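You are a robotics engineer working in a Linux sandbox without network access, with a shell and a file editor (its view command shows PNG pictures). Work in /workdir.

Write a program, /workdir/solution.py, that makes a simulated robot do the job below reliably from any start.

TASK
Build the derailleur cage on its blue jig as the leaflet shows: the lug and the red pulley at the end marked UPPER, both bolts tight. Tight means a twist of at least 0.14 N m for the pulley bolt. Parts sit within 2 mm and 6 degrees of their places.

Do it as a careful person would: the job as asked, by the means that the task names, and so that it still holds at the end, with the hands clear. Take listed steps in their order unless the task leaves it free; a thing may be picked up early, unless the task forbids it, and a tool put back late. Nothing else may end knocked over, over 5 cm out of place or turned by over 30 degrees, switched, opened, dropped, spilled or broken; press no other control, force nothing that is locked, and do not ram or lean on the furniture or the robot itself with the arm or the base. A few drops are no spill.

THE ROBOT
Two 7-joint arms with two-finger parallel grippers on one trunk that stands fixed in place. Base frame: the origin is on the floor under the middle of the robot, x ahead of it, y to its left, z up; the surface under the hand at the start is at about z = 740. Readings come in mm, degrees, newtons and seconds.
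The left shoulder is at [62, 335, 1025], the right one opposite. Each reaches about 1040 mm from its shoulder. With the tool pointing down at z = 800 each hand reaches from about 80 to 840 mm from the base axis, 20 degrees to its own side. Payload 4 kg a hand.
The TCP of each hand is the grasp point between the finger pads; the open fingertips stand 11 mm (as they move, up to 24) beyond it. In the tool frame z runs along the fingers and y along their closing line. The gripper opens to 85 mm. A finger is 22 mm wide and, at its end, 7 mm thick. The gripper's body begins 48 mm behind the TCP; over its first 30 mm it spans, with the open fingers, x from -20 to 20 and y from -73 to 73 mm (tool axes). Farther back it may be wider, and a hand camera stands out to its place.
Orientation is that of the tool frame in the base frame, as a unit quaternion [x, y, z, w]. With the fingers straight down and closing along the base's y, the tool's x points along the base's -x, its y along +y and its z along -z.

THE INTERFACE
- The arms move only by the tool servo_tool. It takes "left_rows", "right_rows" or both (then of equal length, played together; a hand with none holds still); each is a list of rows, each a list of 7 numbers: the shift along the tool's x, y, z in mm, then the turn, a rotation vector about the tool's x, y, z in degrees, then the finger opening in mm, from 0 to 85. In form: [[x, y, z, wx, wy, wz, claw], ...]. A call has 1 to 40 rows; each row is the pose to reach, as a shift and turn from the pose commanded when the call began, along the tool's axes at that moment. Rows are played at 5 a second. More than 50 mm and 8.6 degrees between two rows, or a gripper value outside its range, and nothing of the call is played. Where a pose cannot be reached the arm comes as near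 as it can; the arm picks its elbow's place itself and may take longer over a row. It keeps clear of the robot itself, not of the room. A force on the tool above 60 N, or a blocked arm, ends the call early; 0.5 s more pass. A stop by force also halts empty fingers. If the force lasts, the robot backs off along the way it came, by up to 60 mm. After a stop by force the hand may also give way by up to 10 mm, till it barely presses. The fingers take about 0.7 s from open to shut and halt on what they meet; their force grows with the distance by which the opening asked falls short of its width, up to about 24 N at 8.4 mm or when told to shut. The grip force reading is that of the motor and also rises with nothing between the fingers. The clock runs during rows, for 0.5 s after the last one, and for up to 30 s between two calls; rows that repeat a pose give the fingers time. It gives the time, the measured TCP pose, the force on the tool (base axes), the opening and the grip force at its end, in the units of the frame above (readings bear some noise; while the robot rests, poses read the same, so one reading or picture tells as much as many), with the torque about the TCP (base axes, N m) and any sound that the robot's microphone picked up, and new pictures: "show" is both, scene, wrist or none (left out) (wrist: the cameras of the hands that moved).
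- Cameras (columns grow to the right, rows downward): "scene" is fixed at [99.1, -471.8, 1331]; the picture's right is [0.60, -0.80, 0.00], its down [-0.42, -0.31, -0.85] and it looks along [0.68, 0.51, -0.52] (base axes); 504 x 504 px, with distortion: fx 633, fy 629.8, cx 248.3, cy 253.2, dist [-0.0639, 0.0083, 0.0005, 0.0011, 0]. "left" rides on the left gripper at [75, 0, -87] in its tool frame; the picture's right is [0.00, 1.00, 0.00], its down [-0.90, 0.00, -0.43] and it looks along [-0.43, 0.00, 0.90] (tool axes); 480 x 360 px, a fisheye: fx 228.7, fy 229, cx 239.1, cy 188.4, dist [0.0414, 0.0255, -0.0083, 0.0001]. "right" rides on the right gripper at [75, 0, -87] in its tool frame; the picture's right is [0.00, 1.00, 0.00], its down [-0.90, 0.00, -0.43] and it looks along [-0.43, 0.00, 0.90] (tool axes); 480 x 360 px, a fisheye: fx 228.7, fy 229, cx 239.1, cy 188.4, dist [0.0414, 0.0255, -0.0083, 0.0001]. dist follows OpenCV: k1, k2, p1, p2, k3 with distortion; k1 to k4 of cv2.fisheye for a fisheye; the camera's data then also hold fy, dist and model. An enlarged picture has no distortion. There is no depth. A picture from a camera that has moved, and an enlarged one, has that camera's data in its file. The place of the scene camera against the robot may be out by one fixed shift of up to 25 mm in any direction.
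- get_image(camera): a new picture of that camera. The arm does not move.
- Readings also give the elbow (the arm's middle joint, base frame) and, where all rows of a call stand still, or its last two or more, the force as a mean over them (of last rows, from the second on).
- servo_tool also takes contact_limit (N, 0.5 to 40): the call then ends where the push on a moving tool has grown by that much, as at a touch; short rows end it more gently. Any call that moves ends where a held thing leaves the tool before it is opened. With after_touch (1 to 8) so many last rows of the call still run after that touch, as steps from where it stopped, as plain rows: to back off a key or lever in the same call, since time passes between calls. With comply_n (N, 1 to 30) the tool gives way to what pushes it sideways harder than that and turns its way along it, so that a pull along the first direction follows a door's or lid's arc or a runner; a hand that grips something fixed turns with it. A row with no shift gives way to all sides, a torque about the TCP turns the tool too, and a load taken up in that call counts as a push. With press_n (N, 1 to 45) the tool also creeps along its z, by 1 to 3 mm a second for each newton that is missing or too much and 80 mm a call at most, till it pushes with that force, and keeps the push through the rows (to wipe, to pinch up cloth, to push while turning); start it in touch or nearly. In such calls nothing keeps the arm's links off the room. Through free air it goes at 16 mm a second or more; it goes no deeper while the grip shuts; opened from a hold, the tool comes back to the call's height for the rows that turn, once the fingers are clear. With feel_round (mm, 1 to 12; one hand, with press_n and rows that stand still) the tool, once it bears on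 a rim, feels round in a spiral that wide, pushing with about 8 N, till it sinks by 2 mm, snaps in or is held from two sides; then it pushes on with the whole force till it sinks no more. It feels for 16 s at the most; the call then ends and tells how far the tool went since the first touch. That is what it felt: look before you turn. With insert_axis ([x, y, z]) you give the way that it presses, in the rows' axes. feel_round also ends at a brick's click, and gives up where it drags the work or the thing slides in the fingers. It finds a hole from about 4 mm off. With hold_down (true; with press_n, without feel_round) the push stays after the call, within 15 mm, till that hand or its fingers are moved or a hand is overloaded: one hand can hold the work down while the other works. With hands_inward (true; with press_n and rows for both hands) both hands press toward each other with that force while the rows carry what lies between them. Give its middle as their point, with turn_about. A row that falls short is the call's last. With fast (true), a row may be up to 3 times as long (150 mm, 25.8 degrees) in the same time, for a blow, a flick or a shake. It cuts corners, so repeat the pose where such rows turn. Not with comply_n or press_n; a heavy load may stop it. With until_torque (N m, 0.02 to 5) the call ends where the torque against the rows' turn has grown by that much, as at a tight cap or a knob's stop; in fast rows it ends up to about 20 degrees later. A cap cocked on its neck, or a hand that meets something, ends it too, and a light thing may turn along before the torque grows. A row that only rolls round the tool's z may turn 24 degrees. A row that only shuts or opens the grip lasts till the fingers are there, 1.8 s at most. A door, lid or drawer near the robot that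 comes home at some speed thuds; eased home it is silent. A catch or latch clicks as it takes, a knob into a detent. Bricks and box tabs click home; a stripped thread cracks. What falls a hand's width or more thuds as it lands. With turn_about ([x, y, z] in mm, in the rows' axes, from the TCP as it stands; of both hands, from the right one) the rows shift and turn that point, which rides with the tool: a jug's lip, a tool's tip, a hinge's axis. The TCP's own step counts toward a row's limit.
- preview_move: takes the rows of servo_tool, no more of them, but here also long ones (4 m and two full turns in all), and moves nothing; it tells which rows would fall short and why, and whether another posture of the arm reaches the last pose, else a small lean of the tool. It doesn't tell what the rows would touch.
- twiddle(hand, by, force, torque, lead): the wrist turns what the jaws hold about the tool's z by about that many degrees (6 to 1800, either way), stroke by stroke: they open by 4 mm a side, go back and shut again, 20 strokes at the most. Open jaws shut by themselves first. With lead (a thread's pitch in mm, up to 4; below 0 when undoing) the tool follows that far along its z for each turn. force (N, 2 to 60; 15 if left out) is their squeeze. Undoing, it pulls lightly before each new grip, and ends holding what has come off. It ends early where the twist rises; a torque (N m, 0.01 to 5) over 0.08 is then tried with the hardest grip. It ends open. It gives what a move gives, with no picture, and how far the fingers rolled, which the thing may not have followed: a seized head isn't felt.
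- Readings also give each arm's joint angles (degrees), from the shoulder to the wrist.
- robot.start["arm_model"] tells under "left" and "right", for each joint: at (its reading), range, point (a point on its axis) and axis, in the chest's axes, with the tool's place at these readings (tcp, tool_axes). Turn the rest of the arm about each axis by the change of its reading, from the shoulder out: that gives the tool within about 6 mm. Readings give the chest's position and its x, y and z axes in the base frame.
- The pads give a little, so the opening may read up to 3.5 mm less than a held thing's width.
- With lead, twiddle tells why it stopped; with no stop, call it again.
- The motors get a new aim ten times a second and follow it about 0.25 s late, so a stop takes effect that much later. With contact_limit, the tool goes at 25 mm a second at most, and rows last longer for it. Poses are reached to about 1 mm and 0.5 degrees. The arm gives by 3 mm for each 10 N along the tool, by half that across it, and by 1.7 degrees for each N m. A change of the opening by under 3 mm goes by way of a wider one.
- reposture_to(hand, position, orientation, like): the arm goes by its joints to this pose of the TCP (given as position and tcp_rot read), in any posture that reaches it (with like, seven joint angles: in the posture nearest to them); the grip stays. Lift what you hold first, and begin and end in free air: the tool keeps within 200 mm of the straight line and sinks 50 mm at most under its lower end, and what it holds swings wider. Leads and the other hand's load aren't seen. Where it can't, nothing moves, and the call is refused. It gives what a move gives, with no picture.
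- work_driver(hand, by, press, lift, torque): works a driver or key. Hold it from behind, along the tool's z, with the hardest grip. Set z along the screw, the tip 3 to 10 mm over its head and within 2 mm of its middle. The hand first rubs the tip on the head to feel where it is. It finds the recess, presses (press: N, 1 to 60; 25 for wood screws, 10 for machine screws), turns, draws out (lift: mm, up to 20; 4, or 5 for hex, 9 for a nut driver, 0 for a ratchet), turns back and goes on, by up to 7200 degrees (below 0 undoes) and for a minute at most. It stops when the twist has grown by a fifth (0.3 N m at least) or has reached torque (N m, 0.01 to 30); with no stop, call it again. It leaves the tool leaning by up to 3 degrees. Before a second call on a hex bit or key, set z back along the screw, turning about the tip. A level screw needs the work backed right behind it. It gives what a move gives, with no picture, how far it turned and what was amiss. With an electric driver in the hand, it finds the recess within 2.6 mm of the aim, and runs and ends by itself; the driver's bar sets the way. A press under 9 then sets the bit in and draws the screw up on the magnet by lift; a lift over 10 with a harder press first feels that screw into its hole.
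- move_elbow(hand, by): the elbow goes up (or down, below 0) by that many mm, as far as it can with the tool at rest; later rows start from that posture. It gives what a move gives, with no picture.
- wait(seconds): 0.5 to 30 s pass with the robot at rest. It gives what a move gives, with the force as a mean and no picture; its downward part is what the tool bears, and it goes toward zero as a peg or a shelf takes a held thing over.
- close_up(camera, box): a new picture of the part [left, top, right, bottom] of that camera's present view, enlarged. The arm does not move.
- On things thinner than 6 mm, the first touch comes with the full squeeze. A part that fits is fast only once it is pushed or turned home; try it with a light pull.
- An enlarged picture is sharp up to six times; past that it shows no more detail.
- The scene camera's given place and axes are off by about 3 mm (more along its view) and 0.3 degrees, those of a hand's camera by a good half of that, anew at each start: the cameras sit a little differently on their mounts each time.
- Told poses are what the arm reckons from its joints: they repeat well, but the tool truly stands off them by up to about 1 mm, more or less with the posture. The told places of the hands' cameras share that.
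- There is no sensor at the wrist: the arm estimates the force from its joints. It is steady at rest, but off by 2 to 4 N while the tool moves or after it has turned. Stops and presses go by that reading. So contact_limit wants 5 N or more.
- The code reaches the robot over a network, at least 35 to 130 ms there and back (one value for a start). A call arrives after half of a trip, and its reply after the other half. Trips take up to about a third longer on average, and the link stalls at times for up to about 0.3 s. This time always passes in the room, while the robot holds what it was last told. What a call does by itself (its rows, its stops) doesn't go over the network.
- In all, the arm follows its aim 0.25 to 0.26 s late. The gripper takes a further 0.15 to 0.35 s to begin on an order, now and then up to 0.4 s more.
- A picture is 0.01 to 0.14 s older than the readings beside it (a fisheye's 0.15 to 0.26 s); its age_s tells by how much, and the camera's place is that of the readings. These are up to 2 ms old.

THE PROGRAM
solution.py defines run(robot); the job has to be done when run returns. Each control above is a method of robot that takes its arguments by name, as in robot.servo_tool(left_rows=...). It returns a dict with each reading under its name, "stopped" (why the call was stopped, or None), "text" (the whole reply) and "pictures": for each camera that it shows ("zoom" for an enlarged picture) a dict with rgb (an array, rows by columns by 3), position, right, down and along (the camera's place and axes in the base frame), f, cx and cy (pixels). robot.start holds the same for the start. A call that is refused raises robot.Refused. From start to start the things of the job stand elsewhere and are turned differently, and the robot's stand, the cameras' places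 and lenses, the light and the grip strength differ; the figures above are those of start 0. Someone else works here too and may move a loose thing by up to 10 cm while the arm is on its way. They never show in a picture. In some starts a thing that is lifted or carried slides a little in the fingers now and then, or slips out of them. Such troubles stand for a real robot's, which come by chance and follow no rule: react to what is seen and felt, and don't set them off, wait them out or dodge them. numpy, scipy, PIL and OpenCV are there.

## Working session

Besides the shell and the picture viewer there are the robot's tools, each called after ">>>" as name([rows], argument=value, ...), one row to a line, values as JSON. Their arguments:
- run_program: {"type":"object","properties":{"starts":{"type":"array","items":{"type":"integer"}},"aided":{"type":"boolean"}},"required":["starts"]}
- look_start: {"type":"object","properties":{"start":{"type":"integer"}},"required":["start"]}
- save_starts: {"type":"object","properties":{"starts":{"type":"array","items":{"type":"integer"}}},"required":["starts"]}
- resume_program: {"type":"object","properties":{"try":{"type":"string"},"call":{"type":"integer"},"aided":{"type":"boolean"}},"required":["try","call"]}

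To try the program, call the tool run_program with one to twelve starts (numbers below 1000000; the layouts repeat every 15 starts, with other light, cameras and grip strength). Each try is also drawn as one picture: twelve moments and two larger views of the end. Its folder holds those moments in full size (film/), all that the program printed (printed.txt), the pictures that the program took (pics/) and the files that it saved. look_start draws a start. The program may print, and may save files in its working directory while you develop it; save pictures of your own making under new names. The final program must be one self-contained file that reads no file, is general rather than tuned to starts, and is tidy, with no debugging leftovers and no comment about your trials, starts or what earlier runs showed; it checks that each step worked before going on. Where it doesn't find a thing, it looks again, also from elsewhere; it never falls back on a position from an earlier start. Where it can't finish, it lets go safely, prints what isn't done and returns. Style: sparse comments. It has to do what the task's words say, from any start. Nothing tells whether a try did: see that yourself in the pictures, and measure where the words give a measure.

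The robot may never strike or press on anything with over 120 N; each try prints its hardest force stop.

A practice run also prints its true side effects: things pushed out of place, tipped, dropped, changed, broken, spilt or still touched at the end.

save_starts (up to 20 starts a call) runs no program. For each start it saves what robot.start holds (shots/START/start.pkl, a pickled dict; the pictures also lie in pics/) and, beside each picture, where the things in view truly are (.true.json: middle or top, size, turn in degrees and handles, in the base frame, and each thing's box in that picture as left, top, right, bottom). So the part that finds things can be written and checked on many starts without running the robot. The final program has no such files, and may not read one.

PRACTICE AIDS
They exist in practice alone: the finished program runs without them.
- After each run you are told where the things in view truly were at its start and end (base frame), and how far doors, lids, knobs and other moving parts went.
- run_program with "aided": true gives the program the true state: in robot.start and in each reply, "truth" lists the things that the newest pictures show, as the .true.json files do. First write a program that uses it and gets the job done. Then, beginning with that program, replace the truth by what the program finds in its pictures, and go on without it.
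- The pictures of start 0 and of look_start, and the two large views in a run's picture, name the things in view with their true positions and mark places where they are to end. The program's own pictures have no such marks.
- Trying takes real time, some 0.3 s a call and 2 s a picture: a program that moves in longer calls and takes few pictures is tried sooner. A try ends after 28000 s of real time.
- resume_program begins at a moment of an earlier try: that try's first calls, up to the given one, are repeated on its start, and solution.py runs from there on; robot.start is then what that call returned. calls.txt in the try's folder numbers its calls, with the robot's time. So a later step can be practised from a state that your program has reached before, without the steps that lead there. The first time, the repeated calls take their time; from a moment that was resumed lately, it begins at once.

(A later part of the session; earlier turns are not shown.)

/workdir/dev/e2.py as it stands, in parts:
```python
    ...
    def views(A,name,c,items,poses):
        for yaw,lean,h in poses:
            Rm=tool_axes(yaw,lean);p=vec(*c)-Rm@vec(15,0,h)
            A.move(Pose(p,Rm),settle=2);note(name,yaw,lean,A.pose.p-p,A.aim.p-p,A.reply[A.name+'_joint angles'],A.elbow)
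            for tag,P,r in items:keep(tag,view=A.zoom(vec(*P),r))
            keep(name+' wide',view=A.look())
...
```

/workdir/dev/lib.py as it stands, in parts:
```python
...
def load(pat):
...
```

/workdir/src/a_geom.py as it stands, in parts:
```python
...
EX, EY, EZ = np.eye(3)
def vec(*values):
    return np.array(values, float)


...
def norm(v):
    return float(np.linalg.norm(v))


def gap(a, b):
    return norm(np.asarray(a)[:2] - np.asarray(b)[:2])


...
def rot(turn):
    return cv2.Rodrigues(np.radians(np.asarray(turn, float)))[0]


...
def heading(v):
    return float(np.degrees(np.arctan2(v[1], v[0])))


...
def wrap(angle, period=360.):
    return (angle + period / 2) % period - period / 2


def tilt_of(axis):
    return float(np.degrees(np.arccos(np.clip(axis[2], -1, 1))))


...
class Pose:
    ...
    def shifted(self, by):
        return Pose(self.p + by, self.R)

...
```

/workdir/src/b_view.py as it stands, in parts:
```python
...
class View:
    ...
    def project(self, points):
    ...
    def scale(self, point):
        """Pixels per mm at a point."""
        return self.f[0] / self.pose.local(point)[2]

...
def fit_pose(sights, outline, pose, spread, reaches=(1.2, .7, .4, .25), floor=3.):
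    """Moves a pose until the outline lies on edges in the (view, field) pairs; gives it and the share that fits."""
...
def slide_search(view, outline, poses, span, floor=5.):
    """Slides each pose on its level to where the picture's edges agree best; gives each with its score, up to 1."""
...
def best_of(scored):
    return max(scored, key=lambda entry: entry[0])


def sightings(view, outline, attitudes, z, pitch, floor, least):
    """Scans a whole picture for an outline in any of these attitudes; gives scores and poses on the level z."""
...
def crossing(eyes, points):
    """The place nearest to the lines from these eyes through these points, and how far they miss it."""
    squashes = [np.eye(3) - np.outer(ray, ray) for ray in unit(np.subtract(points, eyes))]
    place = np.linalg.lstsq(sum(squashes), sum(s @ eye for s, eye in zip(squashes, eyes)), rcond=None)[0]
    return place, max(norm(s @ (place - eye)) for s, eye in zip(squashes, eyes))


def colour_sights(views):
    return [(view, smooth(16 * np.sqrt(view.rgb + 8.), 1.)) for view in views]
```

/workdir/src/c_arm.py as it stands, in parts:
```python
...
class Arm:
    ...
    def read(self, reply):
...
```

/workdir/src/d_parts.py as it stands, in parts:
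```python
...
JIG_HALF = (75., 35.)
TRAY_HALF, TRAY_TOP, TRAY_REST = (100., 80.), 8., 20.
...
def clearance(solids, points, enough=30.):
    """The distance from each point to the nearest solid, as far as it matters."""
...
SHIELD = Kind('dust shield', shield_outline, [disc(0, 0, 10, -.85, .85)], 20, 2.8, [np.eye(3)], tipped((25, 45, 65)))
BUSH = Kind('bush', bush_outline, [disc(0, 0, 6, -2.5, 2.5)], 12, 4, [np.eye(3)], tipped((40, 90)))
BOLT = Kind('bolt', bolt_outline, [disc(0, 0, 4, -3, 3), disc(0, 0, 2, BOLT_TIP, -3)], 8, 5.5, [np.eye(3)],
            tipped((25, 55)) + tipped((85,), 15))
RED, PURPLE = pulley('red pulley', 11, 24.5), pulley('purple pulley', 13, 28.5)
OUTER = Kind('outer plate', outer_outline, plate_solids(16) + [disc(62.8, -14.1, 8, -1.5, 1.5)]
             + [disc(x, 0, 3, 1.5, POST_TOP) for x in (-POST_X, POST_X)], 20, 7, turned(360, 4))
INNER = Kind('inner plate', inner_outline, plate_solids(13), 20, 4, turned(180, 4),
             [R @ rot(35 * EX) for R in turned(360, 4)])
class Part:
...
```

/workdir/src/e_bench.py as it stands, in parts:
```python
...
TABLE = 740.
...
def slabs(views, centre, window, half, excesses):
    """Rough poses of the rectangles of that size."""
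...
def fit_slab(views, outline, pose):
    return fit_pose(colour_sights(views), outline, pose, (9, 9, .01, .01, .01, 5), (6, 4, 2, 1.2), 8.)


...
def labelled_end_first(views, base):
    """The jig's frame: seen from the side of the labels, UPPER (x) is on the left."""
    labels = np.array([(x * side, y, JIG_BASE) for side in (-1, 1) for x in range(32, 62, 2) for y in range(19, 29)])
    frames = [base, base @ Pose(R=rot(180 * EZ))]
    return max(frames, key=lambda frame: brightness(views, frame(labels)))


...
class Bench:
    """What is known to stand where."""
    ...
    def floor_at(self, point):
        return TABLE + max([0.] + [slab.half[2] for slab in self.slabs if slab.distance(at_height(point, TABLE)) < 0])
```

>>> run_program(starts=[0,1,2,4,5,6,8,9,11,13], aided=true)

```text
start 0: the program ran to its end; ended at 28 s after 40 calls; force stops 0; side effects: none; picture: runs/024_start0/film.png
truly, at the start (base frame, mm): outer cage plate middle [651.0, 164.0, 767.0], turned -90.0 degrees; inner cage plate middle [739.0, 167.0, 761.0], turned -95.0 degrees; upper pulley middle [708.0, -165.0, 762.0], turned -90.0 degrees; pulley bush middle [660.0, -165.0, 762.0], turned -90.0 degrees; dust shield middle [626.0, -148.0, 761.0], turned -90.0 degrees; dust shield middle [626.0, -224.0, 761.0], turned -90.0 degrees; lower pulley middle [708.0, -243.0, 762.0], turned -90.0 degrees; pulley bush middle [662.0, -192.0, 750.0], turned -94.0 degrees; dust shield middle [626.0, -186.0, 761.0], turned -90.0 degrees; dust shield middle [626.0, -262.0, 761.0], turned -90.0 degrees; pulley bolt middle [808.0, -134.0, 747.0], turned -80.0 degrees; nineteen tooth sprocket middle [628.0, -406.0, 788.0], turned 90.0 degrees; seventeen tooth sprocket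 middle [683.0, -406.0, 784.0], turned 90.0 degrees; fifteen tooth sprocket middle [628.0, -522.0, 780.0], turned 90.0 degrees; twenty-five tooth sprocket middle [737.0, -407.0, 801.0], turned 90.0 degrees; twenty-one tooth sprocket middle [683.0, -522.0, 793.0], turned 90.0 degrees
truly, at the end (base frame, mm): outer cage plate middle [651.0, 164.0, 767.0], turned -90.0 degrees; inner cage plate middle [739.0, 167.0, 761.0], turned -95.0 degrees; upper pulley middle [708.0, -165.0, 762.0], turned -90.0 degrees; pulley bush middle [660.0, -165.0, 762.0], turned -90.0 degrees; dust shield middle [626.0, -148.0, 761.0], turned -90.0 degrees; dust shield middle [626.0, -224.0, 761.0], turned -90.0 degrees; lower pulley middle [708.0, -243.0, 762.0], turned -90.0 degrees; pulley bush middle [662.0, -192.0, 750.0], turned -94.0 degrees; dust shield middle [626.0, -186.0, 761.0], turned -90.0 degrees; dust shield middle [626.0, -262.0, 761.0], turned -90.0 degrees; pulley bolt middle [808.0, -134.0, 747.0], turned -80.0 degrees; pulley bolt middle [791.0, -205.0, 755.0], turned -70.0 degrees; hex driver middle [768.0, -253.0, 815.0], turned -90.0 degrees; leaflet middle [963.0, -36.0, 873.0], turned -96.0 degrees; nineteen tooth sprocket middle [628.0, -406.0, 788.0], turned 90.0 degrees; seventeen tooth sprocket middle [683.0, -406.0, 784.0], turned 90.0 degrees
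 -0.03]
[4] calibration right 0.96 [ 0.33 -1.48  1.89] [-0.05 -0.07  0.05]
[7] [ 50.7   8.9  31.9 113.5  10.6  30.9 -27.8]
[10] [ 39.4   8.5  19.  113.   14.9  31.8 -32.3]
[10] [688.54 -16.55 740.  ] 89.71 1
[12] [ 37.1  27.3  22.5 101.7  -4.7  29.  -15.5]
[14] [ 51.9  34.9  26.4  89.   -2.7  37.4 -30.9]
[18] [33.3 29.9 22.6 97.2 -8.6 30.8 -9.5]
[29] [ 48.   36.9  26.8  85.5  -6.2  38.6 -25.1]
.                                                                                                                                                                                                                                                                                                                                                                                                                                                                                                                                                                                                                                                                                                                                                                                                                                                                                                                                                                                                                                                                                                                                                                                                                                                                                                                                                                                                                                                                                                                                                                                                                                                                                                                                                                                                                                                                                                                                                                                                                                                                                  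                                                                                                  .

start 1: the program ran to its end; ended at 28 s after 40 calls; force stops 0; side effects: none; picture: runs/024_start1/film.png
truly, at the start (base frame, mm): outer cage plate middle [551.0, 214.0, 767.0], turned -90.0 degrees; inner cage plate middle [619.0, 219.0, 756.0], turned -90.0 degrees; upper pulley middle [608.0, -115.0, 762.0], turned -90.0 degrees; pulley bush middle [560.0, -115.0, 762.0], turned -90.0 degrees; dust shield middle [526.0, -98.0, 761.0], turned -90.0 degrees; dust shield middle [526.0, -174.0, 761.0], turned -90.0 degrees; lower pulley middle [608.0, -193.0, 762.0], turned -90.0 degrees; pulley bush middle [560.0, -195.0, 762.0], turned -90.0 degrees; dust shield middle [526.0, -136.0, 761.0], turned -90.0 degrees; dust shield middle [527.0, -225.0, 755.0], turned -94.0 degrees; pulley bolt middle [745.0, -89.0, 747.0], turned -63.0 degrees; pulley bolt middle [764.0, -131.0, 747.0], turned 150.0 degrees; hex driver middle [668.0, -203.0, 815.0], turned -90.0 degrees; nineteen tooth sprocket middle [528.0, -356.0, 788.0], turned 90.0 degrees; seventeen tooth sprocket middle [583.0, -356.0, 784.0], turned 90.0 degrees; twenty-five tooth sprocket middle [637.0, -357.0, 801.0], turned 90.0 degrees
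truly, at the end (base frame, mm): outer cage plate middle [551.0, 214.0, 767.0], turned -90.0 degrees; inner cage plate middle [619.0, 219.0, 756.0], turned -90.0 degrees; upper pulley middle [608.0, -115.0, 762.0], turned -90.0 degrees; pulley bush middle [560.0, -115.0, 762.0], turned -90.0 degrees; dust shield middle [526.0, -98.0, 761.0], turned -90.0 degrees; dust shield middle [526.0, -174.0, 761.0], turned -90.0 degrees; lower pulley middle [608.0, -193.0, 762.0], turned -90.0 degrees; pulley bush middle [560.0, -195.0, 762.0], turned -90.0 degrees; dust shield middle [526.0, -136.0, 761.0], turned -90.0 degrees; dust shield middle [527.0, -225.0, 755.0], turned -94.0 degrees; pulley bolt middle [745.0, -89.0, 747.0], turned -63.0 degrees; pulley bolt middle [764.0, -131.0, 747.0], turned 150.0 degrees; hex driver middle [668.0, -203.0, 815.0], turned -90.0 degrees; leaflet middle [882.0, 30.0, 873.0], turned -90.0 degrees; nineteen tooth sprocket middle [528.0, -356.0, 788.0], turned 90.0 degrees; seventeen tooth sprocket middle [583.0, -356.0, 784.0], turned 90.0 degrees
05]
[4] calibration right 0.98 [-1.01  1.17  2.92] [0.03 0.06 0.01]
[7] [ 46.7   8.7  27.3 113.3  12.1  31.2 -29.4]
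[10] [ 16.9   8.9  -6.8 112.3  23.1  33.4 -40.2]
[10] [589.46  33.33 740.  ] 90.02 1
[12] [ 38.6  14.8  23.  121.2   4.3  21.2 -21.1]
[14] [ 58.2  22.5  26.9 110.3   8.4  28.8 -41.5]
[18] [ 27.2  21.4  -3.  109.6  27.1  29.9 -51.1]
[29] [ 42.3  30.   -1.7  94.7  28.1  40.2 -62.8]
.                                                                                                                                                                                                                                                                                                                                                                                                                                                                                                                                                                                                                                                                                                                                                                                                                                                                                                                                                                                                                                                                                                                                                                                                                                                                                                                                                                                                                                                                                                                                                                                                                                                                                                                                                                                                                                                                                                                                                                                                                                                                                                                                                                                    .

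start 2: the program ran to its end; ended at 28 s after 40 calls; force stops 0; side effects: none; picture: runs/024_start2/film.png
truly, at the start (base frame, mm): outer cage plate middle [551.0, 164.0, 767.0], turned -90.0 degrees; inner cage plate middle [668.0, 163.0, 756.0], turned -90.0 degrees; upper pulley middle [608.0, -165.0, 762.0], turned -90.0 degrees; pulley bush middle [562.0, -177.0, 750.0], turned -92.0 degrees; dust shield middle [526.0, -148.0, 761.0], turned -90.0 degrees; dust shield middle [526.0, -224.0, 761.0], turned -90.0 degrees; lower pulley middle [608.0, -243.0, 762.0], turned -90.0 degrees; pulley bush middle [560.0, -245.0, 762.0], turned -90.0 degrees; dust shield middle [526.0, -186.0, 761.0], turned -90.0 degrees; dust shield middle [526.0, -262.0, 761.0], turned -90.0 degrees; pulley bolt middle [718.0, -55.0, 747.0], turned -84.0 degrees; nineteen tooth sprocket middle [528.0, -406.0, 788.0], turned 90.0 degrees; seventeen tooth sprocket middle [583.0, -406.0, 784.0], turned 90.0 degrees; twenty-five tooth sprocket middle [637.0, -407.0, 801.0], turned 90.0 degrees; hex driver middle [668.0, -253.0, 815.0], turned -90.0 degrees; fifteen tooth sprocket middle [528.0, -522.0, 780.0], turned 90.0 degrees
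truly, at the end (base frame, mm): outer cage plate middle [551.0, 164.0, 767.0], turned -90.0 degrees; inner cage plate middle [668.0, 163.0, 756.0], turned -90.0 degrees; upper pulley middle [608.0, -165.0, 762.0], turned -90.0 degrees; pulley bush middle [562.0, -177.0, 750.0], turned -92.0 degrees; dust shield middle [526.0, -148.0, 761.0], turned -90.0 degrees; dust shield middle [526.0, -224.0, 761.0], turned -90.0 degrees; lower pulley middle [608.0, -243.0, 762.0], turned -90.0 degrees; pulley bush middle [560.0, -245.0, 762.0], turned -90.0 degrees; dust shield middle [526.0, -186.0, 761.0], turned -90.0 degrees; dust shield middle [526.0, -262.0, 761.0], turned -90.0 degrees; pulley bolt middle [718.0, -55.0, 747.0], turned -84.0 degrees; pulley bolt middle [762.0, -202.0, 747.0], turned 124.0 degrees; hex driver middle [668.0, -253.0, 815.0], turned -90.0 degrees; leaflet middle [882.0, -20.0, 873.0], turned -90.0 degrees; nineteen tooth sprocket middle [528.0, -406.0, 788.0], turned 90.0 degrees; seventeen tooth sprocket middle [583.0, -406.0, 784.0], turned 90.0 degrees
08]
[4] calibration right 0.96 [-0.47  0.27 -0.24] [0.02 0.   0.13]
[7] [ 50.6   8.9  31.9 113.5  10.3  31.  -27.6]
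[10] [ 46.7   8.6  27.3 113.4  12.3  31.1 -29.7]
[10] [590.15 -17.93 740.  ] 90.18 1
[12] [ 49.9  17.7  27.9 117.8   5.3  23.5 -29.2]
[14] [ 64.2  26.7  29.3 104.1   5.8  32.7 -44.2]
[18] [ 45.5  20.   29.7 114.6  -4.2  24.2 -15.9]
[29] [ 61.7  28.3  33.1 102.5  -2.2  32.2 -32.9]
.                                                                                                                                                                                                                                                                                                                                                                                                                                                                                                                                                                                                                                                                                                                                                                                                                                                                                                                                                                                                                                                                                                                                                                                                                                                                                                                                                                                                                                                                                                                                                                                                                                                                                                                                                                                                                                                                                                                                                                                                                                                                                                                                                                                    .

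start 4: the program ran to its end; ended at 28 s after 40 calls; force stops 0; side effects: none; picture: runs/024_start4/film.png
truly, at the start (base frame, mm): outer cage plate middle [601.0, 214.0, 767.0], turned -90.0 degrees; inner cage plate middle [688.0, 215.0, 761.0], turned -94.0 degrees; upper pulley middle [658.0, -115.0, 762.0], turned -90.0 degrees; pulley bush middle [610.0, -137.0, 750.0], turned 91.0 degrees; dust shield middle [576.0, -98.0, 761.0], turned -90.0 degrees; dust shield middle [576.0, -174.0, 761.0], turned -90.0 degrees; lower pulley middle [658.0, -193.0, 762.0], turned -90.0 degrees; pulley bush middle [604.0, -172.0, 750.0], turned 116.0 degrees; dust shield middle [576.0, -136.0, 761.0], turned -90.0 degrees; dust shield middle [582.0, -246.0, 741.0], turned -91.0 degrees; pulley bolt middle [783.0, -42.0, 747.0], turned -128.0 degrees; pulley bolt middle [774.0, -109.0, 747.0], turned -40.0 degrees; nineteen tooth sprocket middle [578.0, -356.0, 788.0], turned 90.0 degrees; hex driver middle [718.0, -203.0, 815.0], turned -90.0 degrees; seventeen tooth sprocket middle [633.0, -356.0, 784.0], turned 90.0 degrees; twenty-five tooth sprocket middle [687.0, -357.0, 801.0], turned 90.0 degrees
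truly, at the end (base frame, mm): outer cage plate middle [601.0, 214.0, 767.0], turned -90.0 degrees; inner cage plate middle [688.0, 215.0, 761.0], turned -94.0 degrees; upper pulley middle [658.0, -115.0, 762.0], turned -90.0 degrees; pulley bush middle [610.0, -137.0, 750.0], turned 91.0 degrees; dust shield middle [576.0, -98.0, 761.0], turned -90.0 degrees; dust shield middle [576.0, -174.0, 761.0], turned -90.0 degrees; lower pulley middle [658.0, -193.0, 762.0], turned -90.0 degrees; pulley bush middle [604.0, -172.0, 750.0], turned 116.0 degrees; dust shield middle [576.0, -136.0, 761.0], turned -90.0 degrees; dust shield middle [582.0, -246.0, 741.0], turned -91.0 degrees; pulley bolt middle [783.0, -42.0, 747.0], turned -128.0 degrees; pulley bolt middle [774.0, -109.0, 747.0], turned -40.0 degrees; hex driver middle [718.0, -203.0, 815.0], turned -90.0 degrees; leaflet middle [917.0, 10.0, 873.0], turned -94.0 degrees; nineteen tooth sprocket middle [578.0, -356.0, 788.0], turned 90.0 degrees; seventeen tooth sprocket middle [633.0, -356.0, 784.0], turned 90.0 degrees

[4] calibration right 0.94 [ 1.28 -0.26 -2.27] [-0.07  0.02 -0.01]
[7] [ 40.    8.6  19.6 113.   14.6  31.7 -31.8]
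[10] [ 15.6   8.9  -8.3 112.5  23.9  33.1 -40.5]
[10] [640.28  31.94 740.  ] 89.99 1
[12] [ 29.2  19.9  15.1 112.7   4.6  23.9 -19.9]
[14] [ 48.3  26.6  20.  102.3   8.4  31.4 -38.3]
[18] [ 24.5  26.1  -2.1 101.5  22.2  31.6 -43. ]
[29] [ 39.6  34.1   0.3  87.2  23.3  41.3 -54.6]
.                                                                                                                                                                                                                                                                                                                                                                                                                                                                                                                                                                                                                                                                                                                                                                                                                                                                                                                                                                                                                                                                                                                                                                                                                                                                                                                                                                                                                                                                                                                                                                                                                                                                                                                                                                                                                                                                                                                                                                                                                                                                                                                                                                                    .

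start 5: the program ran to its end; ended at 29 s after 40 calls; force stops 0; side effects: none; picture: runs/024_start5/film.png
truly, at the start (base frame, mm): outer cage plate middle [601.0, 214.0, 767.0], turned -90.0 degrees; inner cage plate middle [709.0, 219.0, 761.0], turned -91.0 degrees; upper pulley middle [658.0, -115.0, 762.0], turned -90.0 degrees; pulley bush middle [611.0, -127.0, 750.0], turned -92.0 degrees; dust shield middle [576.0, -98.0, 761.0], turned -90.0 degrees; dust shield middle [576.0, -174.0, 761.0], turned -90.0 degrees; lower pulley middle [658.0, -193.0, 762.0], turned -90.0 degrees; pulley bush middle [608.0, -161.0, 750.0], turned -88.0 degrees; dust shield middle [576.0, -136.0, 761.0], turned -94.0 degrees; dust shield middle [607.0, -218.0, 749.0], turned -87.0 degrees; pulley bolt middle [809.0, -121.0, 747.0], turned 97.0 degrees; nineteen tooth sprocket middle [578.0, -356.0, 788.0], turned 90.0 degrees; hex driver middle [718.0, -203.0, 815.0], turned -90.0 degrees; seventeen tooth sprocket middle [633.0, -356.0, 784.0], turned 90.0 degrees; twenty-five tooth sprocket middle [687.0, -357.0, 801.0], turned 90.0 degrees; fifteen tooth sprocket middle [578.0, -472.0, 780.0], turned 90.0 degrees
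truly, at the end (base frame, mm): outer cage plate middle [601.0, 214.0, 767.0], turned -90.0 degrees; inner cage plate middle [709.0, 219.0, 761.0], turned -91.0 degrees; upper pulley middle [658.0, -115.0, 762.0], turned -90.0 degrees; pulley bush middle [611.0, -127.0, 750.0], turned -92.0 degrees; dust shield middle [576.0, -98.0, 761.0], turned -90.0 degrees; dust shield middle [576.0, -174.0, 761.0], turned -90.0 degrees; lower pulley middle [658.0, -193.0, 762.0], turned -90.0 degrees; pulley bush middle [608.0, -161.0, 750.0], turned -88.0 degrees; dust shield middle [576.0, -136.0, 761.0], turned -94.0 degrees; dust shield middle [607.0, -218.0, 749.0], turned -87.0 degrees; pulley bolt middle [802.0, -32.0, 747.0], turned 22.0 degrees; pulley bolt middle [809.0, -121.0, 747.0], turned 97.0 degrees; hex driver middle [718.0, -203.0, 815.0], turned -90.0 degrees; leaflet middle [932.0, -10.0, 873.0], turned -91.0 degrees; nineteen tooth sprocket middle [578.0, -356.0, 788.0], turned 90.0 degrees; seventeen tooth sprocket middle [633.0, -356.0, 784.0], turned 90.0 degrees

[4] calibration right 0.94 [-2.08 -2.09  3.62] [-0.13 -0.    0.04]
[7] [ 46.2   8.7  26.8 113.3  12.1  31.3 -29.5]
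[10] [ 14.4   9.  -10.  112.2  24.7  33.6 -41.6]
[10] [639.25  32.98 740.  ] 89.75 1
[12] [ 32.8  20.   20.  113.2  -0.4  23.6 -15. ]
[14] [ 51.9  27.   25.3 102.8   3.3  30.8 -33.8]
[18] [ 23.   26.3  -4.6 101.4  24.7  32.4 -45.4]
[29] [ 38.4  34.2  -2.1  87.   25.9  42.1 -56.8]
.                                                                                                                                                                                                                                                                                                                                                                                                                                                                                                                                                                                                                                                                                                                                                                                                                                                                                                                                                                                                                                                                                                                                                                                                                                                                                                                                                                                                                                                                                                                                                                                                                                                                                                                                                                                                                                                                                                                                                                                                                                                                                                                                                                                    .

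start 6: the program ran to its end; ended at 28 s after 40 calls; force stops 0; side effects: none; picture: runs/024_start6/film.png
truly, at the start (base frame, mm): outer cage plate middle [601.0, 164.0, 767.0], turned -90.0 degrees; inner cage plate middle [690.0, 167.0, 761.0], turned -93.0 degrees; upper pulley middle [658.0, -165.0, 762.0], turned -90.0 degrees; pulley bush middle [610.0, -165.0, 762.0], turned -90.0 degrees; dust shield middle [576.0, -148.0, 761.0], turned -90.0 degrees; dust shield middle [576.0, -224.0, 761.0], turned -90.0 degrees; lower pulley middle [658.0, -243.0, 762.0], turned -90.0 degrees; pulley bush middle [610.0, -245.0, 762.0], turned -90.0 degrees; dust shield middle [576.0, -186.0, 761.0], turned -90.0 degrees; dust shield middle [579.0, -273.0, 756.0], turned -96.0 degrees; pulley bolt middle [734.0, -80.0, 747.0], turned -23.0 degrees; pulley bolt middle [801.0, -179.0, 747.0], turned 130.0 degrees; nineteen tooth sprocket middle [578.0, -406.0, 788.0], turned 90.0 degrees; seventeen tooth sprocket middle [633.0, -406.0, 784.0], turned 90.0 degrees; hex driver middle [718.0, -253.0, 815.0], turned -90.0 degrees; twenty-five tooth sprocket middle [687.0, -407.0, 801.0], turned 90.0 degrees
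truly, at the end (base frame, mm): outer cage plate middle [601.0, 164.0, 767.0], turned -90.0 degrees; inner cage plate middle [690.0, 167.0, 761.0], turned -93.0 degrees; upper pulley middle [658.0, -165.0, 762.0], turned -90.0 degrees; pulley bush middle [610.0, -165.0, 762.0], turned -90.0 degrees; dust shield middle [576.0, -148.0, 761.0], turned -90.0 degrees; dust shield middle [576.0, -224.0, 761.0], turned -90.0 degrees; lower pulley middle [658.0, -243.0, 762.0], turned -90.0 degrees; pulley bush middle [610.0, -245.0, 762.0], turned -90.0 degrees; dust shield middle [576.0, -186.0, 761.0], turned -90.0 degrees; dust shield middle [579.0, -273.0, 756.0], turned -96.0 degrees; pulley bolt middle [734.0, -80.0, 747.0], turned -23.0 degrees; pulley bolt middle [801.0, -179.0, 747.0], turned 130.0 degrees; hex driver middle [718.0, -253.0, 815.0], turned -90.0 degrees; nineteen tooth sprocket middle [578.0, -406.0, 788.0], turned 90.0 degrees; leaflet middle [915.0, 105.0, 873.0], turned -90.0 degrees; seventeen tooth sprocket middle [633.0, -406.0, 784.0], turned 90.0 degrees
]
[4] calibration right 0.93 [ 2.1   0.8  -0.95] [ 0.03 -0.    0.07]
[7] [ 42.3   8.5  22.4 113.1  13.4  31.6 -30.5]
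[10] [  6.9   9.6 -18.4 111.9  27.2  34.2 -43.7]
[10] [639.82 -16.76 740.  ] 89.9 1
[12] [ 37.3  22.   17.8 109.6   5.5  26.3 -26.6]
[14] [ 53.3  30.   21.1  96.8   7.7  34.8 -42.2]
[18] [ 12.6  24.5 -10.1 105.2  26.4  29.6 -41.3]
[29] [ 30.7  31.1  -6.3  93.1  28.7  38.8 -55.7]
.                                                                                                                                                                                                                                                                                                                                                                                                                                                                                                                                                                                                                                                                                                                                                                                                                                                                                                                                                                                                                                                                                                                                                                                                                                                                                                                                                                                                                                                                                                                                                                                                                                                                                                                                                                                                                                                                                                                                                                                                                                                                                                                                                                                    .

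start 8: the program ran to its end; ended at 28 s after 40 calls; force stops 0; side effects: none; picture: runs/024_start8/film.png
truly, at the start (base frame, mm): outer cage plate middle [651.0, 214.0, 767.0], turned -90.0 degrees; inner cage plate middle [743.0, 215.0, 761.0], turned -90.0 degrees; upper pulley middle [708.0, -115.0, 762.0], turned -90.0 degrees; pulley bush middle [659.0, -100.0, 750.0], turned -84.0 degrees; dust shield middle [626.0, -98.0, 761.0], turned -90.0 degrees; dust shield middle [626.0, -174.0, 761.0], turned -90.0 degrees; lower pulley middle [708.0, -193.0, 762.0], turned -90.0 degrees; pulley bush middle [660.0, -195.0, 762.0], turned -90.0 degrees; dust shield middle [643.0, -132.0, 749.0], turned -91.0 degrees; dust shield middle [626.0, -212.0, 761.0], turned -90.0 degrees; pulley bolt middle [756.0, -108.0, 755.0], turned 179.0 degrees; pulley bolt middle [775.0, -152.0, 755.0], turned 146.0 degrees; nineteen tooth sprocket middle [628.0, -356.0, 788.0], turned 90.0 degrees; seventeen tooth sprocket middle [683.0, -356.0, 784.0], turned 90.0 degrees; hex driver middle [768.0, -203.0, 815.0], turned -90.0 degrees; twenty-five tooth sprocket middle [737.0, -357.0, 801.0], turned 90.0 degrees
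truly, at the end (base frame, mm): outer cage plate middle [651.0, 214.0, 767.0], turned -90.0 degrees; inner cage plate middle [743.0, 215.0, 761.0], turned -90.0 degrees; upper pulley middle [708.0, -115.0, 762.0], turned -90.0 degrees; pulley bush middle [659.0, -100.0, 750.0], turned -84.0 degrees; dust shield middle [626.0, -98.0, 761.0], turned -90.0 degrees; dust shield middle [626.0, -174.0, 761.0], turned -90.0 degrees; lower pulley middle [708.0, -193.0, 762.0], turned -90.0 degrees; pulley bush middle [660.0, -195.0, 762.0], turned -90.0 degrees; dust shield middle [643.0, -132.0, 749.0], turned -91.0 degrees; dust shield middle [626.0, -212.0, 761.0], turned -90.0 degrees; pulley bolt middle [756.0, -108.0, 755.0], turned 179.0 degrees; pulley bolt middle [775.0, -152.0, 755.0], turned 146.0 degrees; hex driver middle [768.0, -203.0, 815.0], turned -90.0 degrees; leaflet middle [937.0, 134.0, 873.0], turned -92.0 degrees; nineteen tooth sprocket middle [628.0, -356.0, 788.0], turned 90.0 degrees; seventeen tooth sprocket middle [683.0, -356.0, 784.0], turned 90.0 degrees
07]
[4] calibration right 0.94 [-0.38  0.94 -0.56] [0.04 0.02 0.  ]
[7] [ 31.5   8.4   9.9 113.   18.   31.7 -34.8]
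[10] [ 12.2   9.  -11.9 112.1  24.2  33.5 -40.9]
[10] [690.38  33.15 740.  ] 89.77 1
[12] [ 19.7  25.    6.  103.9   8.3  27.2 -21.4]
[14] [ 38.   30.7  11.2  93.8  11.6  34.5 -37.8]
[18] [ 19.8  31.6  -5.8  92.2  22.8  35.5 -40.5]
[29] [ 34.5  39.1  -3.1  77.8  23.5  45.2 -50.6]
.                                                                                                                                                                                                                                                                                                                                                                                                                                                                                                                                                                                                                                                                                                                                                                                                                                                                                                                                                                                                                                                                                                                                                                                                                                                                                                                                                                                                                                                                                                                                                                                                                                                                                                                                                                                                                                                                                                                                                                                                                                                                                                                                                                                    .

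start 9: the program ran to its end; ended at 30 s after 40 calls; force stops 0; side effects: none; picture: runs/024_start9/film.png
truly, at the start (base frame, mm): outer cage plate middle [651.0, 114.0, 767.0], turned -90.0 degrees; inner cage plate middle [738.0, 114.0, 761.0], turned -92.0 degrees; upper pulley middle [708.0, -215.0, 762.0], turned -90.0 degrees; pulley bush middle [660.0, -215.0, 762.0], turned -90.0 degrees; dust shield middle [626.0, -198.0, 761.0], turned -90.0 degrees; dust shield middle [626.0, -274.0, 761.0], turned -90.0 degrees; lower pulley middle [708.0, -293.0, 762.0], turned -90.0 degrees; pulley bush middle [660.0, -295.0, 762.0], turned -90.0 degrees; dust shield middle [626.0, -236.0, 761.0], turned -90.0 degrees; dust shield middle [626.0, -312.0, 761.0], turned -90.0 degrees; pulley bolt middle [757.0, -91.0, 747.0], turned -149.0 degrees; pulley bolt middle [758.0, -219.0, 755.0], turned -91.0 degrees; nineteen tooth sprocket middle [628.0, -456.0, 788.0], turned 90.0 degrees; hex driver middle [768.0, -303.0, 815.0], turned -90.0 degrees; seventeen tooth sprocket middle [683.0, -456.0, 784.0], turned 90.0 degrees; twenty-five tooth sprocket middle [737.0, -457.0, 801.0], turned 90.0 degrees
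truly, at the end (base frame, mm): outer cage plate middle [651.0, 114.0, 767.0], turned -90.0 degrees; inner cage plate middle [738.0, 114.0, 761.0], turned -92.0 degrees; upper pulley middle [708.0, -215.0, 762.0], turned -90.0 degrees; pulley bush middle [660.0, -215.0, 762.0], turned -90.0 degrees; dust shield middle [626.0, -198.0, 761.0], turned -90.0 degrees; dust shield middle [626.0, -274.0, 761.0], turned -90.0 degrees; lower pulley middle [708.0, -293.0, 762.0], turned -90.0 degrees; pulley bush middle [660.0, -295.0, 762.0], turned -90.0 degrees; dust shield middle [626.0, -236.0, 761.0], turned -90.0 degrees; dust shield middle [626.0, -312.0, 761.0], turned -90.0 degrees; pulley bolt middle [757.0, -91.0, 747.0], turned -149.0 degrees; pulley bolt middle [758.0, -219.0, 755.0], turned -91.0 degrees; hex driver middle [768.0, -303.0, 815.0], turned -90.0 degrees; leaflet middle [964.0, -15.0, 873.0], turned -88.0 degrees; nineteen tooth sprocket middle [628.0, -456.0, 788.0], turned 90.0 degrees; seventeen tooth sprocket middle [683.0, -456.0, 784.0], turned 90.0 degrees

[4] calibration right 0.98 [ 0.61  0.67 -1.1 ] [ 0.12 -0.04 -0.09]
[7] [ 42.7   8.6  23.  113.1  12.9  31.5 -30. ]
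[10] [  9.    9.4 -15.8 112.   26.2  33.9 -42.6]
[10] [690.72 -68.23 740.  ] 88.78 1
[12] [ 39.2  29.7  17.4  96.5   4.1  32.4 -28.8]
[14] [ 51.2  38.4  19.5  80.8   4.7  42.7 -40.7]
[18] [  5.7  28.4  -8.9  98.4  19.1  30.5 -27. ]
[29] [ 24.3  32.8  -3.7  89.7  21.9  37.2 -42.1]
.                                                                                                                                                                                                                                                                                                                                                                                                                                                                                                                                                                                                                                                                                                                                                                                                                                                                                                                                                                                                                                                                                                                                                                                                                                                                                                                                                                                                                                                                                                                                                                                                                                                                                                                                                                                                                                                                                                                                                                                                                                                                                                                                                                                    .

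start 11: the program ran to its end; ended at 29 s after 40 calls; force stops 0; side effects: none; picture: runs/024_start11/film.png
truly, at the start (base frame, mm): outer cage plate middle [601.0, 213.0, 767.0], turned -90.0 degrees; inner cage plate middle [679.0, 216.0, 761.0], turned -97.0 degrees; upper pulley middle [658.0, -115.0, 762.0], turned -90.0 degrees; pulley bush middle [609.0, -130.0, 750.0], turned -88.0 degrees; dust shield middle [576.0, -98.0, 761.0], turned -90.0 degrees; dust shield middle [576.0, -174.0, 761.0], turned -90.0 degrees; lower pulley middle [658.0, -193.0, 762.0], turned -90.0 degrees; pulley bush middle [709.0, -159.0, 750.0], turned -68.0 degrees; dust shield middle [576.0, -136.0, 761.0], turned -90.0 degrees; dust shield middle [576.0, -212.0, 761.0], turned -90.0 degrees; pulley bolt middle [725.0, -73.0, 747.0], turned -72.0 degrees; pulley bolt middle [798.0, -165.0, 747.0], turned 172.0 degrees; nineteen tooth sprocket middle [578.0, -357.0, 788.0], turned 90.0 degrees; seventeen tooth sprocket middle [633.0, -357.0, 784.0], turned 90.0 degrees; hex driver middle [718.0, -203.0, 815.0], turned -90.0 degrees; twenty-five tooth sprocket middle [687.0, -357.0, 801.0], turned 90.0 degrees
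truly, at the end (base frame, mm): outer cage plate middle [601.0, 213.0, 767.0], turned -90.0 degrees; inner cage plate middle [679.0, 216.0, 761.0], turned -97.0 degrees; upper pulley middle [658.0, -115.0, 762.0], turned -90.0 degrees; pulley bush middle [609.0, -130.0, 750.0], turned -88.0 degrees; dust shield middle [576.0, -98.0, 761.0], turned -90.0 degrees; dust shield middle [576.0, -174.0, 761.0], turned -90.0 degrees; lower pulley middle [658.0, -193.0, 762.0], turned -90.0 degrees; pulley bush middle [709.0, -159.0, 750.0], turned -68.0 degrees; dust shield middle [576.0, -136.0, 761.0], turned -90.0 degrees; dust shield middle [576.0, -212.0, 761.0], turned -90.0 degrees; pulley bolt middle [725.0, -73.0, 747.0], turned -72.0 degrees; pulley bolt middle [798.0, -165.0, 747.0], turned 172.0 degrees; hex driver middle [718.0, -203.0, 815.0], turned -90.0 degrees; leaflet middle [890.0, 81.0, 873.0], turned -81.0 degrees; nineteen tooth sprocket middle [578.0, -357.0, 788.0], turned 90.0 degrees; seventeen tooth sprocket middle [633.0, -357.0, 784.0], turned 90.0 degrees

[4] calibration right 0.97 [ 0.42  0.35 -0.88] [-0.14 -0.03  0.03]
[7] [ 39.4   8.6  19.  112.9  14.5  31.8 -31.5]
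[10] [ 16.5   8.8  -7.1 112.3  22.9  33.1 -39.6]
[10] [640.03  30.12 740.  ] 89.96 1
[12] [ 29.1  19.9  14.7 113.    5.1  23.6 -20.7]
[14] [ 48.2  26.6  19.6 102.2   8.8  31.4 -39.1]
[18] [ 24.9  26.2  -1.6 101.7  22.6  31.6 -43.7]
[29] [ 39.7  34.    0.5  87.2  23.5  41.6 -54.9]
.                                                                                                                                                                                                                                                                                                                                                                                                                                                                                                                                                                                                                                                                                                                                                                                                                                                                                                                                                                                                                                                                                                                                                                                                                                                                                                                                                                                                                                                                                                                                                                                                                                                                                                                                                                                                                                                                                                                                                                                                                                                                                                                                                                                    .

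start 13: the program ran to its end; ended at 28 s after 40 calls; force stops 0; side effects: none; picture: runs/024_start13/film.png
truly, at the start (base frame, mm): outer cage plate middle [651.0, 264.0, 767.0], turned -90.0 degrees; inner cage plate middle [721.0, 266.0, 757.0], turned -90.0 degrees; upper pulley middle [708.0, -65.0, 762.0], turned -90.0 degrees; pulley bush middle [660.0, -65.0, 762.0], turned -90.0 degrees; dust shield middle [626.0, -48.0, 761.0], turned -90.0 degrees; dust shield middle [626.0, -124.0, 761.0], turned -88.0 degrees; lower pulley middle [708.0, -143.0, 762.0], turned -90.0 degrees; pulley bush middle [660.0, -145.0, 762.0], turned -90.0 degrees; dust shield middle [626.0, -86.0, 761.0], turned -90.0 degrees; dust shield middle [626.0, -162.0, 761.0], turned -86.0 degrees; pulley bolt middle [759.0, 62.0, 747.0], turned 126.0 degrees; pulley bolt middle [766.0, -2.0, 747.0], turned -118.0 degrees; nineteen tooth sprocket middle [628.0, -306.0, 788.0], turned 90.0 degrees; seventeen tooth sprocket middle [683.0, -306.0, 784.0], turned 90.0 degrees; fifteen tooth sprocket middle [628.0, -422.0, 780.0], turned 90.0 degrees; twenty-five tooth sprocket middle [737.0, -307.0, 801.0], turned 90.0 degrees
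truly, at the end (base frame, mm): outer cage plate middle [651.0, 264.0, 767.0], turned -90.0 degrees; inner cage plate middle [721.0, 266.0, 757.0], turned -90.0 degrees; upper pulley middle [708.0, -65.0, 762.0], turned -90.0 degrees; pulley bush middle [660.0, -65.0, 762.0], turned -90.0 degrees; dust shield middle [626.0, -48.0, 761.0], turned -90.0 degrees; dust shield middle [626.0, -124.0, 761.0], turned -88.0 degrees; lower pulley middle [708.0, -143.0, 762.0], turned -90.0 degrees; pulley bush middle [660.0, -145.0, 762.0], turned -90.0 degrees; dust shield middle [626.0, -86.0, 761.0], turned -90.0 degrees; dust shield middle [626.0, -162.0, 761.0], turned -86.0 degrees; pulley bolt middle [759.0, 62.0, 747.0], turned 126.0 degrees; pulley bolt middle [766.0, -2.0, 747.0], turned -118.0 degrees; hex driver middle [768.0, -153.0, 815.0], turned -90.0 degrees; leaflet middle [936.0, 141.0, 873.0], turned -78.0 degrees; nineteen tooth sprocket middle [628.0, -306.0, 788.0], turned 90.0 degrees; seventeen tooth sprocket middle [683.0, -306.0, 784.0], turned 90.0 degrees
]
[4] calibration right 0.97 [-0.89 -0.56  0.06] [-0.11 -0.02  0.02]
[7] [ 35.5   8.5  14.5 112.8  16.1  32.  -33.1]
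[10] [ 10.8   9.1 -13.5 112.4  25.3  33.2 -41.8]
[10] [688.67  80.22 740.  ] 89.9 1
[12] [ 15.9  23.7   9.7 106.2  -1.6  25.6  -6.5]
[14] [ 37.1  28.3  17.   98.9   3.4  30.7 -26.3]
[18] [ 24.7  33.9  -6.3  88.1  25.1  38.7 -46.4]
[29] [ 37.1  42.8  -6.   70.5  26.4  50.5 -55. ]
.                                                                                                                                                                                                                                                                                                                                                                                                                                                                                                                                                                                                                                                                                                                                                                                                                                                                                                                                                                                                                                                                                                                                                                                                                                                                                                                                                                                                                                                                                                                                                                                                                                                                                                                                                                                                                                                                                                                                                                                                                                                                                                                                                                                    .
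```

```bash
cd /workdir; cat > src/f_find.py <<'E'
# ---------------------------------------------------------------- finding the parts

def upright(kind, R):
    """Of the attitudes that look alike, the one with the part's axis up."""
    return R @ rot(180 * EX) if R[2, 2] < 0 and kind not in (BOLT, OUTER) else R


def levelled(R):
    return rot(heading(R[:, 0] + np.cross(R[:, 1], EZ)) * EZ)


def fit_part(views, kind, pose, spread):
    pixel = 1 / min(view.scale(pose.p) for view in views)
    reaches = np.maximum((1.2, .7, .4, .25), pixel * vec(4, 3, 2, 2))
    return fit_pose(colour_sights(views), kind.outline, pose, spread, reaches)[0]


def agreement(views, kind, pose, span=.6):
    return float(np.mean([slide_search(view, kind.outline, [pose], span, kind.contrast)[0][0] for view in views]))


def triangulate(views, kind, place, attitudes, span):
    """The part's pose from two pictures, and how well it fits them."""
    poses = [Pose(place, R) for R in attitudes]
    matches = zip(*(slide_search(view, kind.outline, poses, span, kind.contrast) for view in views))
    guesses = []
    for (score, pose), (other_score, other) in matches:
        point, miss = crossing([view.pose.p for view in views], [pose.p, other.p])
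        guesses.append((score + other_score - .2 * max(miss - .7, 0), Pose(point, pose.R)))
    fits = []
    for flat in (True, False):
        ranked = sorted((guess for guess in guesses if (tilt_of(guess[1].axis) < 1) == flat), key=lambda g: -g[0])
        for _, guess in ranked[:1 if flat else 3]:
            pose = fit_part(views, kind, guess, (3, 3, 3, *[.01 if flat else 15] * 2, 5))
            pose.R = upright(kind, pose.R)
            if flat or tilt_of(pose.axis) > 7 or not fits:
                fits.append((agreement(views, kind, pose) + .01 * flat, pose))
    return best_of(fits)


def settled(bench, kind, pose):
    """Puts a measured pose down on the surface next to it."""
    hull = pose(kind.hull)
    lowest = hull[hull[:, 2].argmin()]
    rise = min((TABLE + height - lowest[2] for height in (0, bench.floor_at(lowest) - TABLE, TRAY_REST)), key=abs)
    return pose.shifted(rise * EZ) if abs(rise) < 3 else pose


def central(views, point):
    return min(views, key=lambda view: abs(view.project(point) - view.centre).max())


def spotted(bench, stations, kind, attitudes):
    """Places where the outline shows from both stations, the clearest first."""
    pitch, least = float(np.clip(kind.reach / 30, .4, 1.5)), .3 if kind.reach > 20 else .42
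    hits = [[hit for view in views for hit in
             sightings(view, kind.outline, attitudes, TABLE + 16, pitch, kind.contrast, least)] for views in stations]
    places = []
    for score, pose in hits[0]:
        for other_score, other in hits[1]:
            if gap(pose.p, other.p) < 25:
                place, miss = crossing([views[0].pose.p for views in stations], [pose.p, other.p])
                if miss < 1 + pitch and -6 < place[2] - bench.floor_at(place) < 55:
                    places.append((score + other_score, Pose(place, pose.R)))
    return [pose for _, pose in sorted(places, key=lambda entry: -entry[0])]


def inventory(bench, stations, wanted):
    """The loose parts in the pictures from two stations: a wide picture first, then enlarged ones."""
    parts = []
    for kind, count in wanted.items():
        pictures = [views[:1] if kind.reach > 20 else views[1:] for views in stations]
        taken = bench.fixed + [solid for part in parts + bench.fitted for solid in part.solids]
        found, tried = [], []
        for attitudes in (kind.resting, kind.leaning):
            if not attitudes or sum(score > .7 for score, _ in found) >= count:
                break
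            for guess in spotted(bench, pictures, kind, attitudes):
                if len(tried) > count + 12 or any(gap(guess.p, place) < kind.width / 2 for place in tried):
                    continue
                if clearance(taken, guess.p) < -2:
                    continue
                tried.append(guess.p)
                similar = [R for R in kind.resting + kind.leaning
                           if not kind.is_plate or abs(wrap(heading(R[:, 0]) - guess.yaw, 180)) < 7]
                score, pose = triangulate([central(views, guess.p) for views in pictures], kind, guess.p, similar,
                                          1.5 + kind.reach / 12)
                pose = settled(bench, kind, pose)
                free = clearance(taken, pose.p - 2 * EZ * (pose.p[2] > TABLE + 22 and kind is SHIELD))
                note('   seen', kind.name, pose.p, tilt_of(pose.axis), pose.yaw, score, float(free))  #D
                if score > .5 and free > 0 and Part(kind, pose).bottom > TABLE - 1:
                    found.append((score, pose))
        parts += [Part(kind, pose) for _, pose in sorted(found, key=lambda entry: -entry[0])[:count]]
    return parts


E
cat > dev/t2.py <<'E'
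exec(open('dev/lib.py').read())
import time
V=len(sys.argv)>2
if not V:
    def note(*a):pass
NM={'dust shield':SHIELD,'pulley bush':BUSH,'pulley bolt':BOLT,'upper pulley':RED,'lower pulley':PURPLE,'outer cage plate':OUTER,'inner cage plate':INNER}
for fn in sorted(glob.glob(f'runs/{sys.argv[1]}')):
    S=load(fn[5:]);TT=[d for d in S if d['tag']=='truth'][0];J=TT['J']
    over=[d['views'] for d in S if d['tag']=='over'][0];t=time.time()
    js=[fit_slab(over,jig_base_outline,p) for p in slabs(over,vec(640,0,746),vec(300,550),JIG_HALF,(1.,1.15,1.3))]
    jig=labelled_end_first(over,js[0][0])
    ts=[fit_slab(over,tray_outline,p)[0] for p in slabs(over,jig.p+6*EZ,vec(250,400),TRAY_HALF,(.3,.45))]
    ts=[Pose(p.p,rot(wrap(p.yaw,180)*EZ)) for p in sorted(ts,key=lambda p:-p.p[1])]
    sv=[d for d in S if d['tag']=='survey']
    B=Bench(jig,ts[0],ts[1],over+[d['full'] for d in sv])
    print(fn,len(ts),[(np.round(s.pose([0,-s.half[1],-140])[:2]-J[:2]),round(s.half[0]),round(s.pose.yaw)) for s in B.fixed[22:] if s.half[2]>130])
    P=inventory(B,sv[0]['stations'],{OUTER:1,INNER:1})+inventory(B,sv[1]['stations'],{PURPLE:1,RED:1,SHIELD:4,BUSH:2,BOLT:2})
    out=[]
    for p in P:
        t_=min([x for x in TT['things'] if NM.get(x['name']) is p.kind],key=lambda x:gap(x['centre'],p.pose.p))
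        c=p.pose({BOLT:(0,0,-4.5),OUTER:(4.4,-3,5.5)}.get(p.kind,(0,0,0)));e=c-t_['centre'];tl=tilt_of(p.pose.axis)
        out.append(f"{p.kind.name.split()[-1][:3]} {norm(e[:2]):.1f}/{e[2]:.1f}"+(f" t{tl:.0f}({t_['tilt']})" if tl>1 or t_['tilt']%180 else '')+(f" y{wrap(p.pose.yaw-t_['yaw']-180,360 if p.kind is OUTER else 180):.1f}" if p.kind.is_plate else ''))
    print('   ',len(P),' | '.join(out),round(time.time()-t))
E
python3 dev/t2.py '024*'
```

```text
Still running in the background as job /tmp/bash_jobs.1000/0ddf030f75a9 (pid 3350).
```

```bash
cd /workdir; cat /tmp/bash_jobs.1000/0ddf030f75a9/stdout /tmp/bash_jobs.1000/0ddf030f75a9/stderr; top -bn1 | head -12
```

```text
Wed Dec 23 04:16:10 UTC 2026
top - 04:25:55 up  2:42,  0 users,  load average: 1.03, 0.93, 0.53
Tasks: 83 total, 2 running, 81 sleep, 0 d-sleep, 0 stopped, 0 zombie
%Cpu(s): 51.2 us,  0.0 sy,  0.0 ni, 48.8 id,  0.0 wa,  0.0 hi,  0.0 si,  0.0 st 
MiB Mem :   3984.7 total,   3281.1 free,    429.1 used,    498.4 buff/cache     
MiB Swap:      0.0 total,      0.0 free,      0.0 used.   3555.6 avail Mem 

  PID USER      PR  NI    VIRT    RES    SHR S  %CPU  %MEM     TIME+ COMMAND
 3355 agent     20   0  599472 143932  51460 R  99.0   3.5   9:46.81 python3.13
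    1 root      10 -10   65988  13292   9920 S   0.0   0.3   0:31.46 process_a+
    2 root      20   0       0      0      0 S   0.0   0.0   0:00.01 kthreadd
    3 root      20   0       0      0      0 S   0.0   0.0   0:00.00 pool_work+
    4 root       0 -20       0      0      0 I   0.0   0.0   0:00.00 kworker/R+
```

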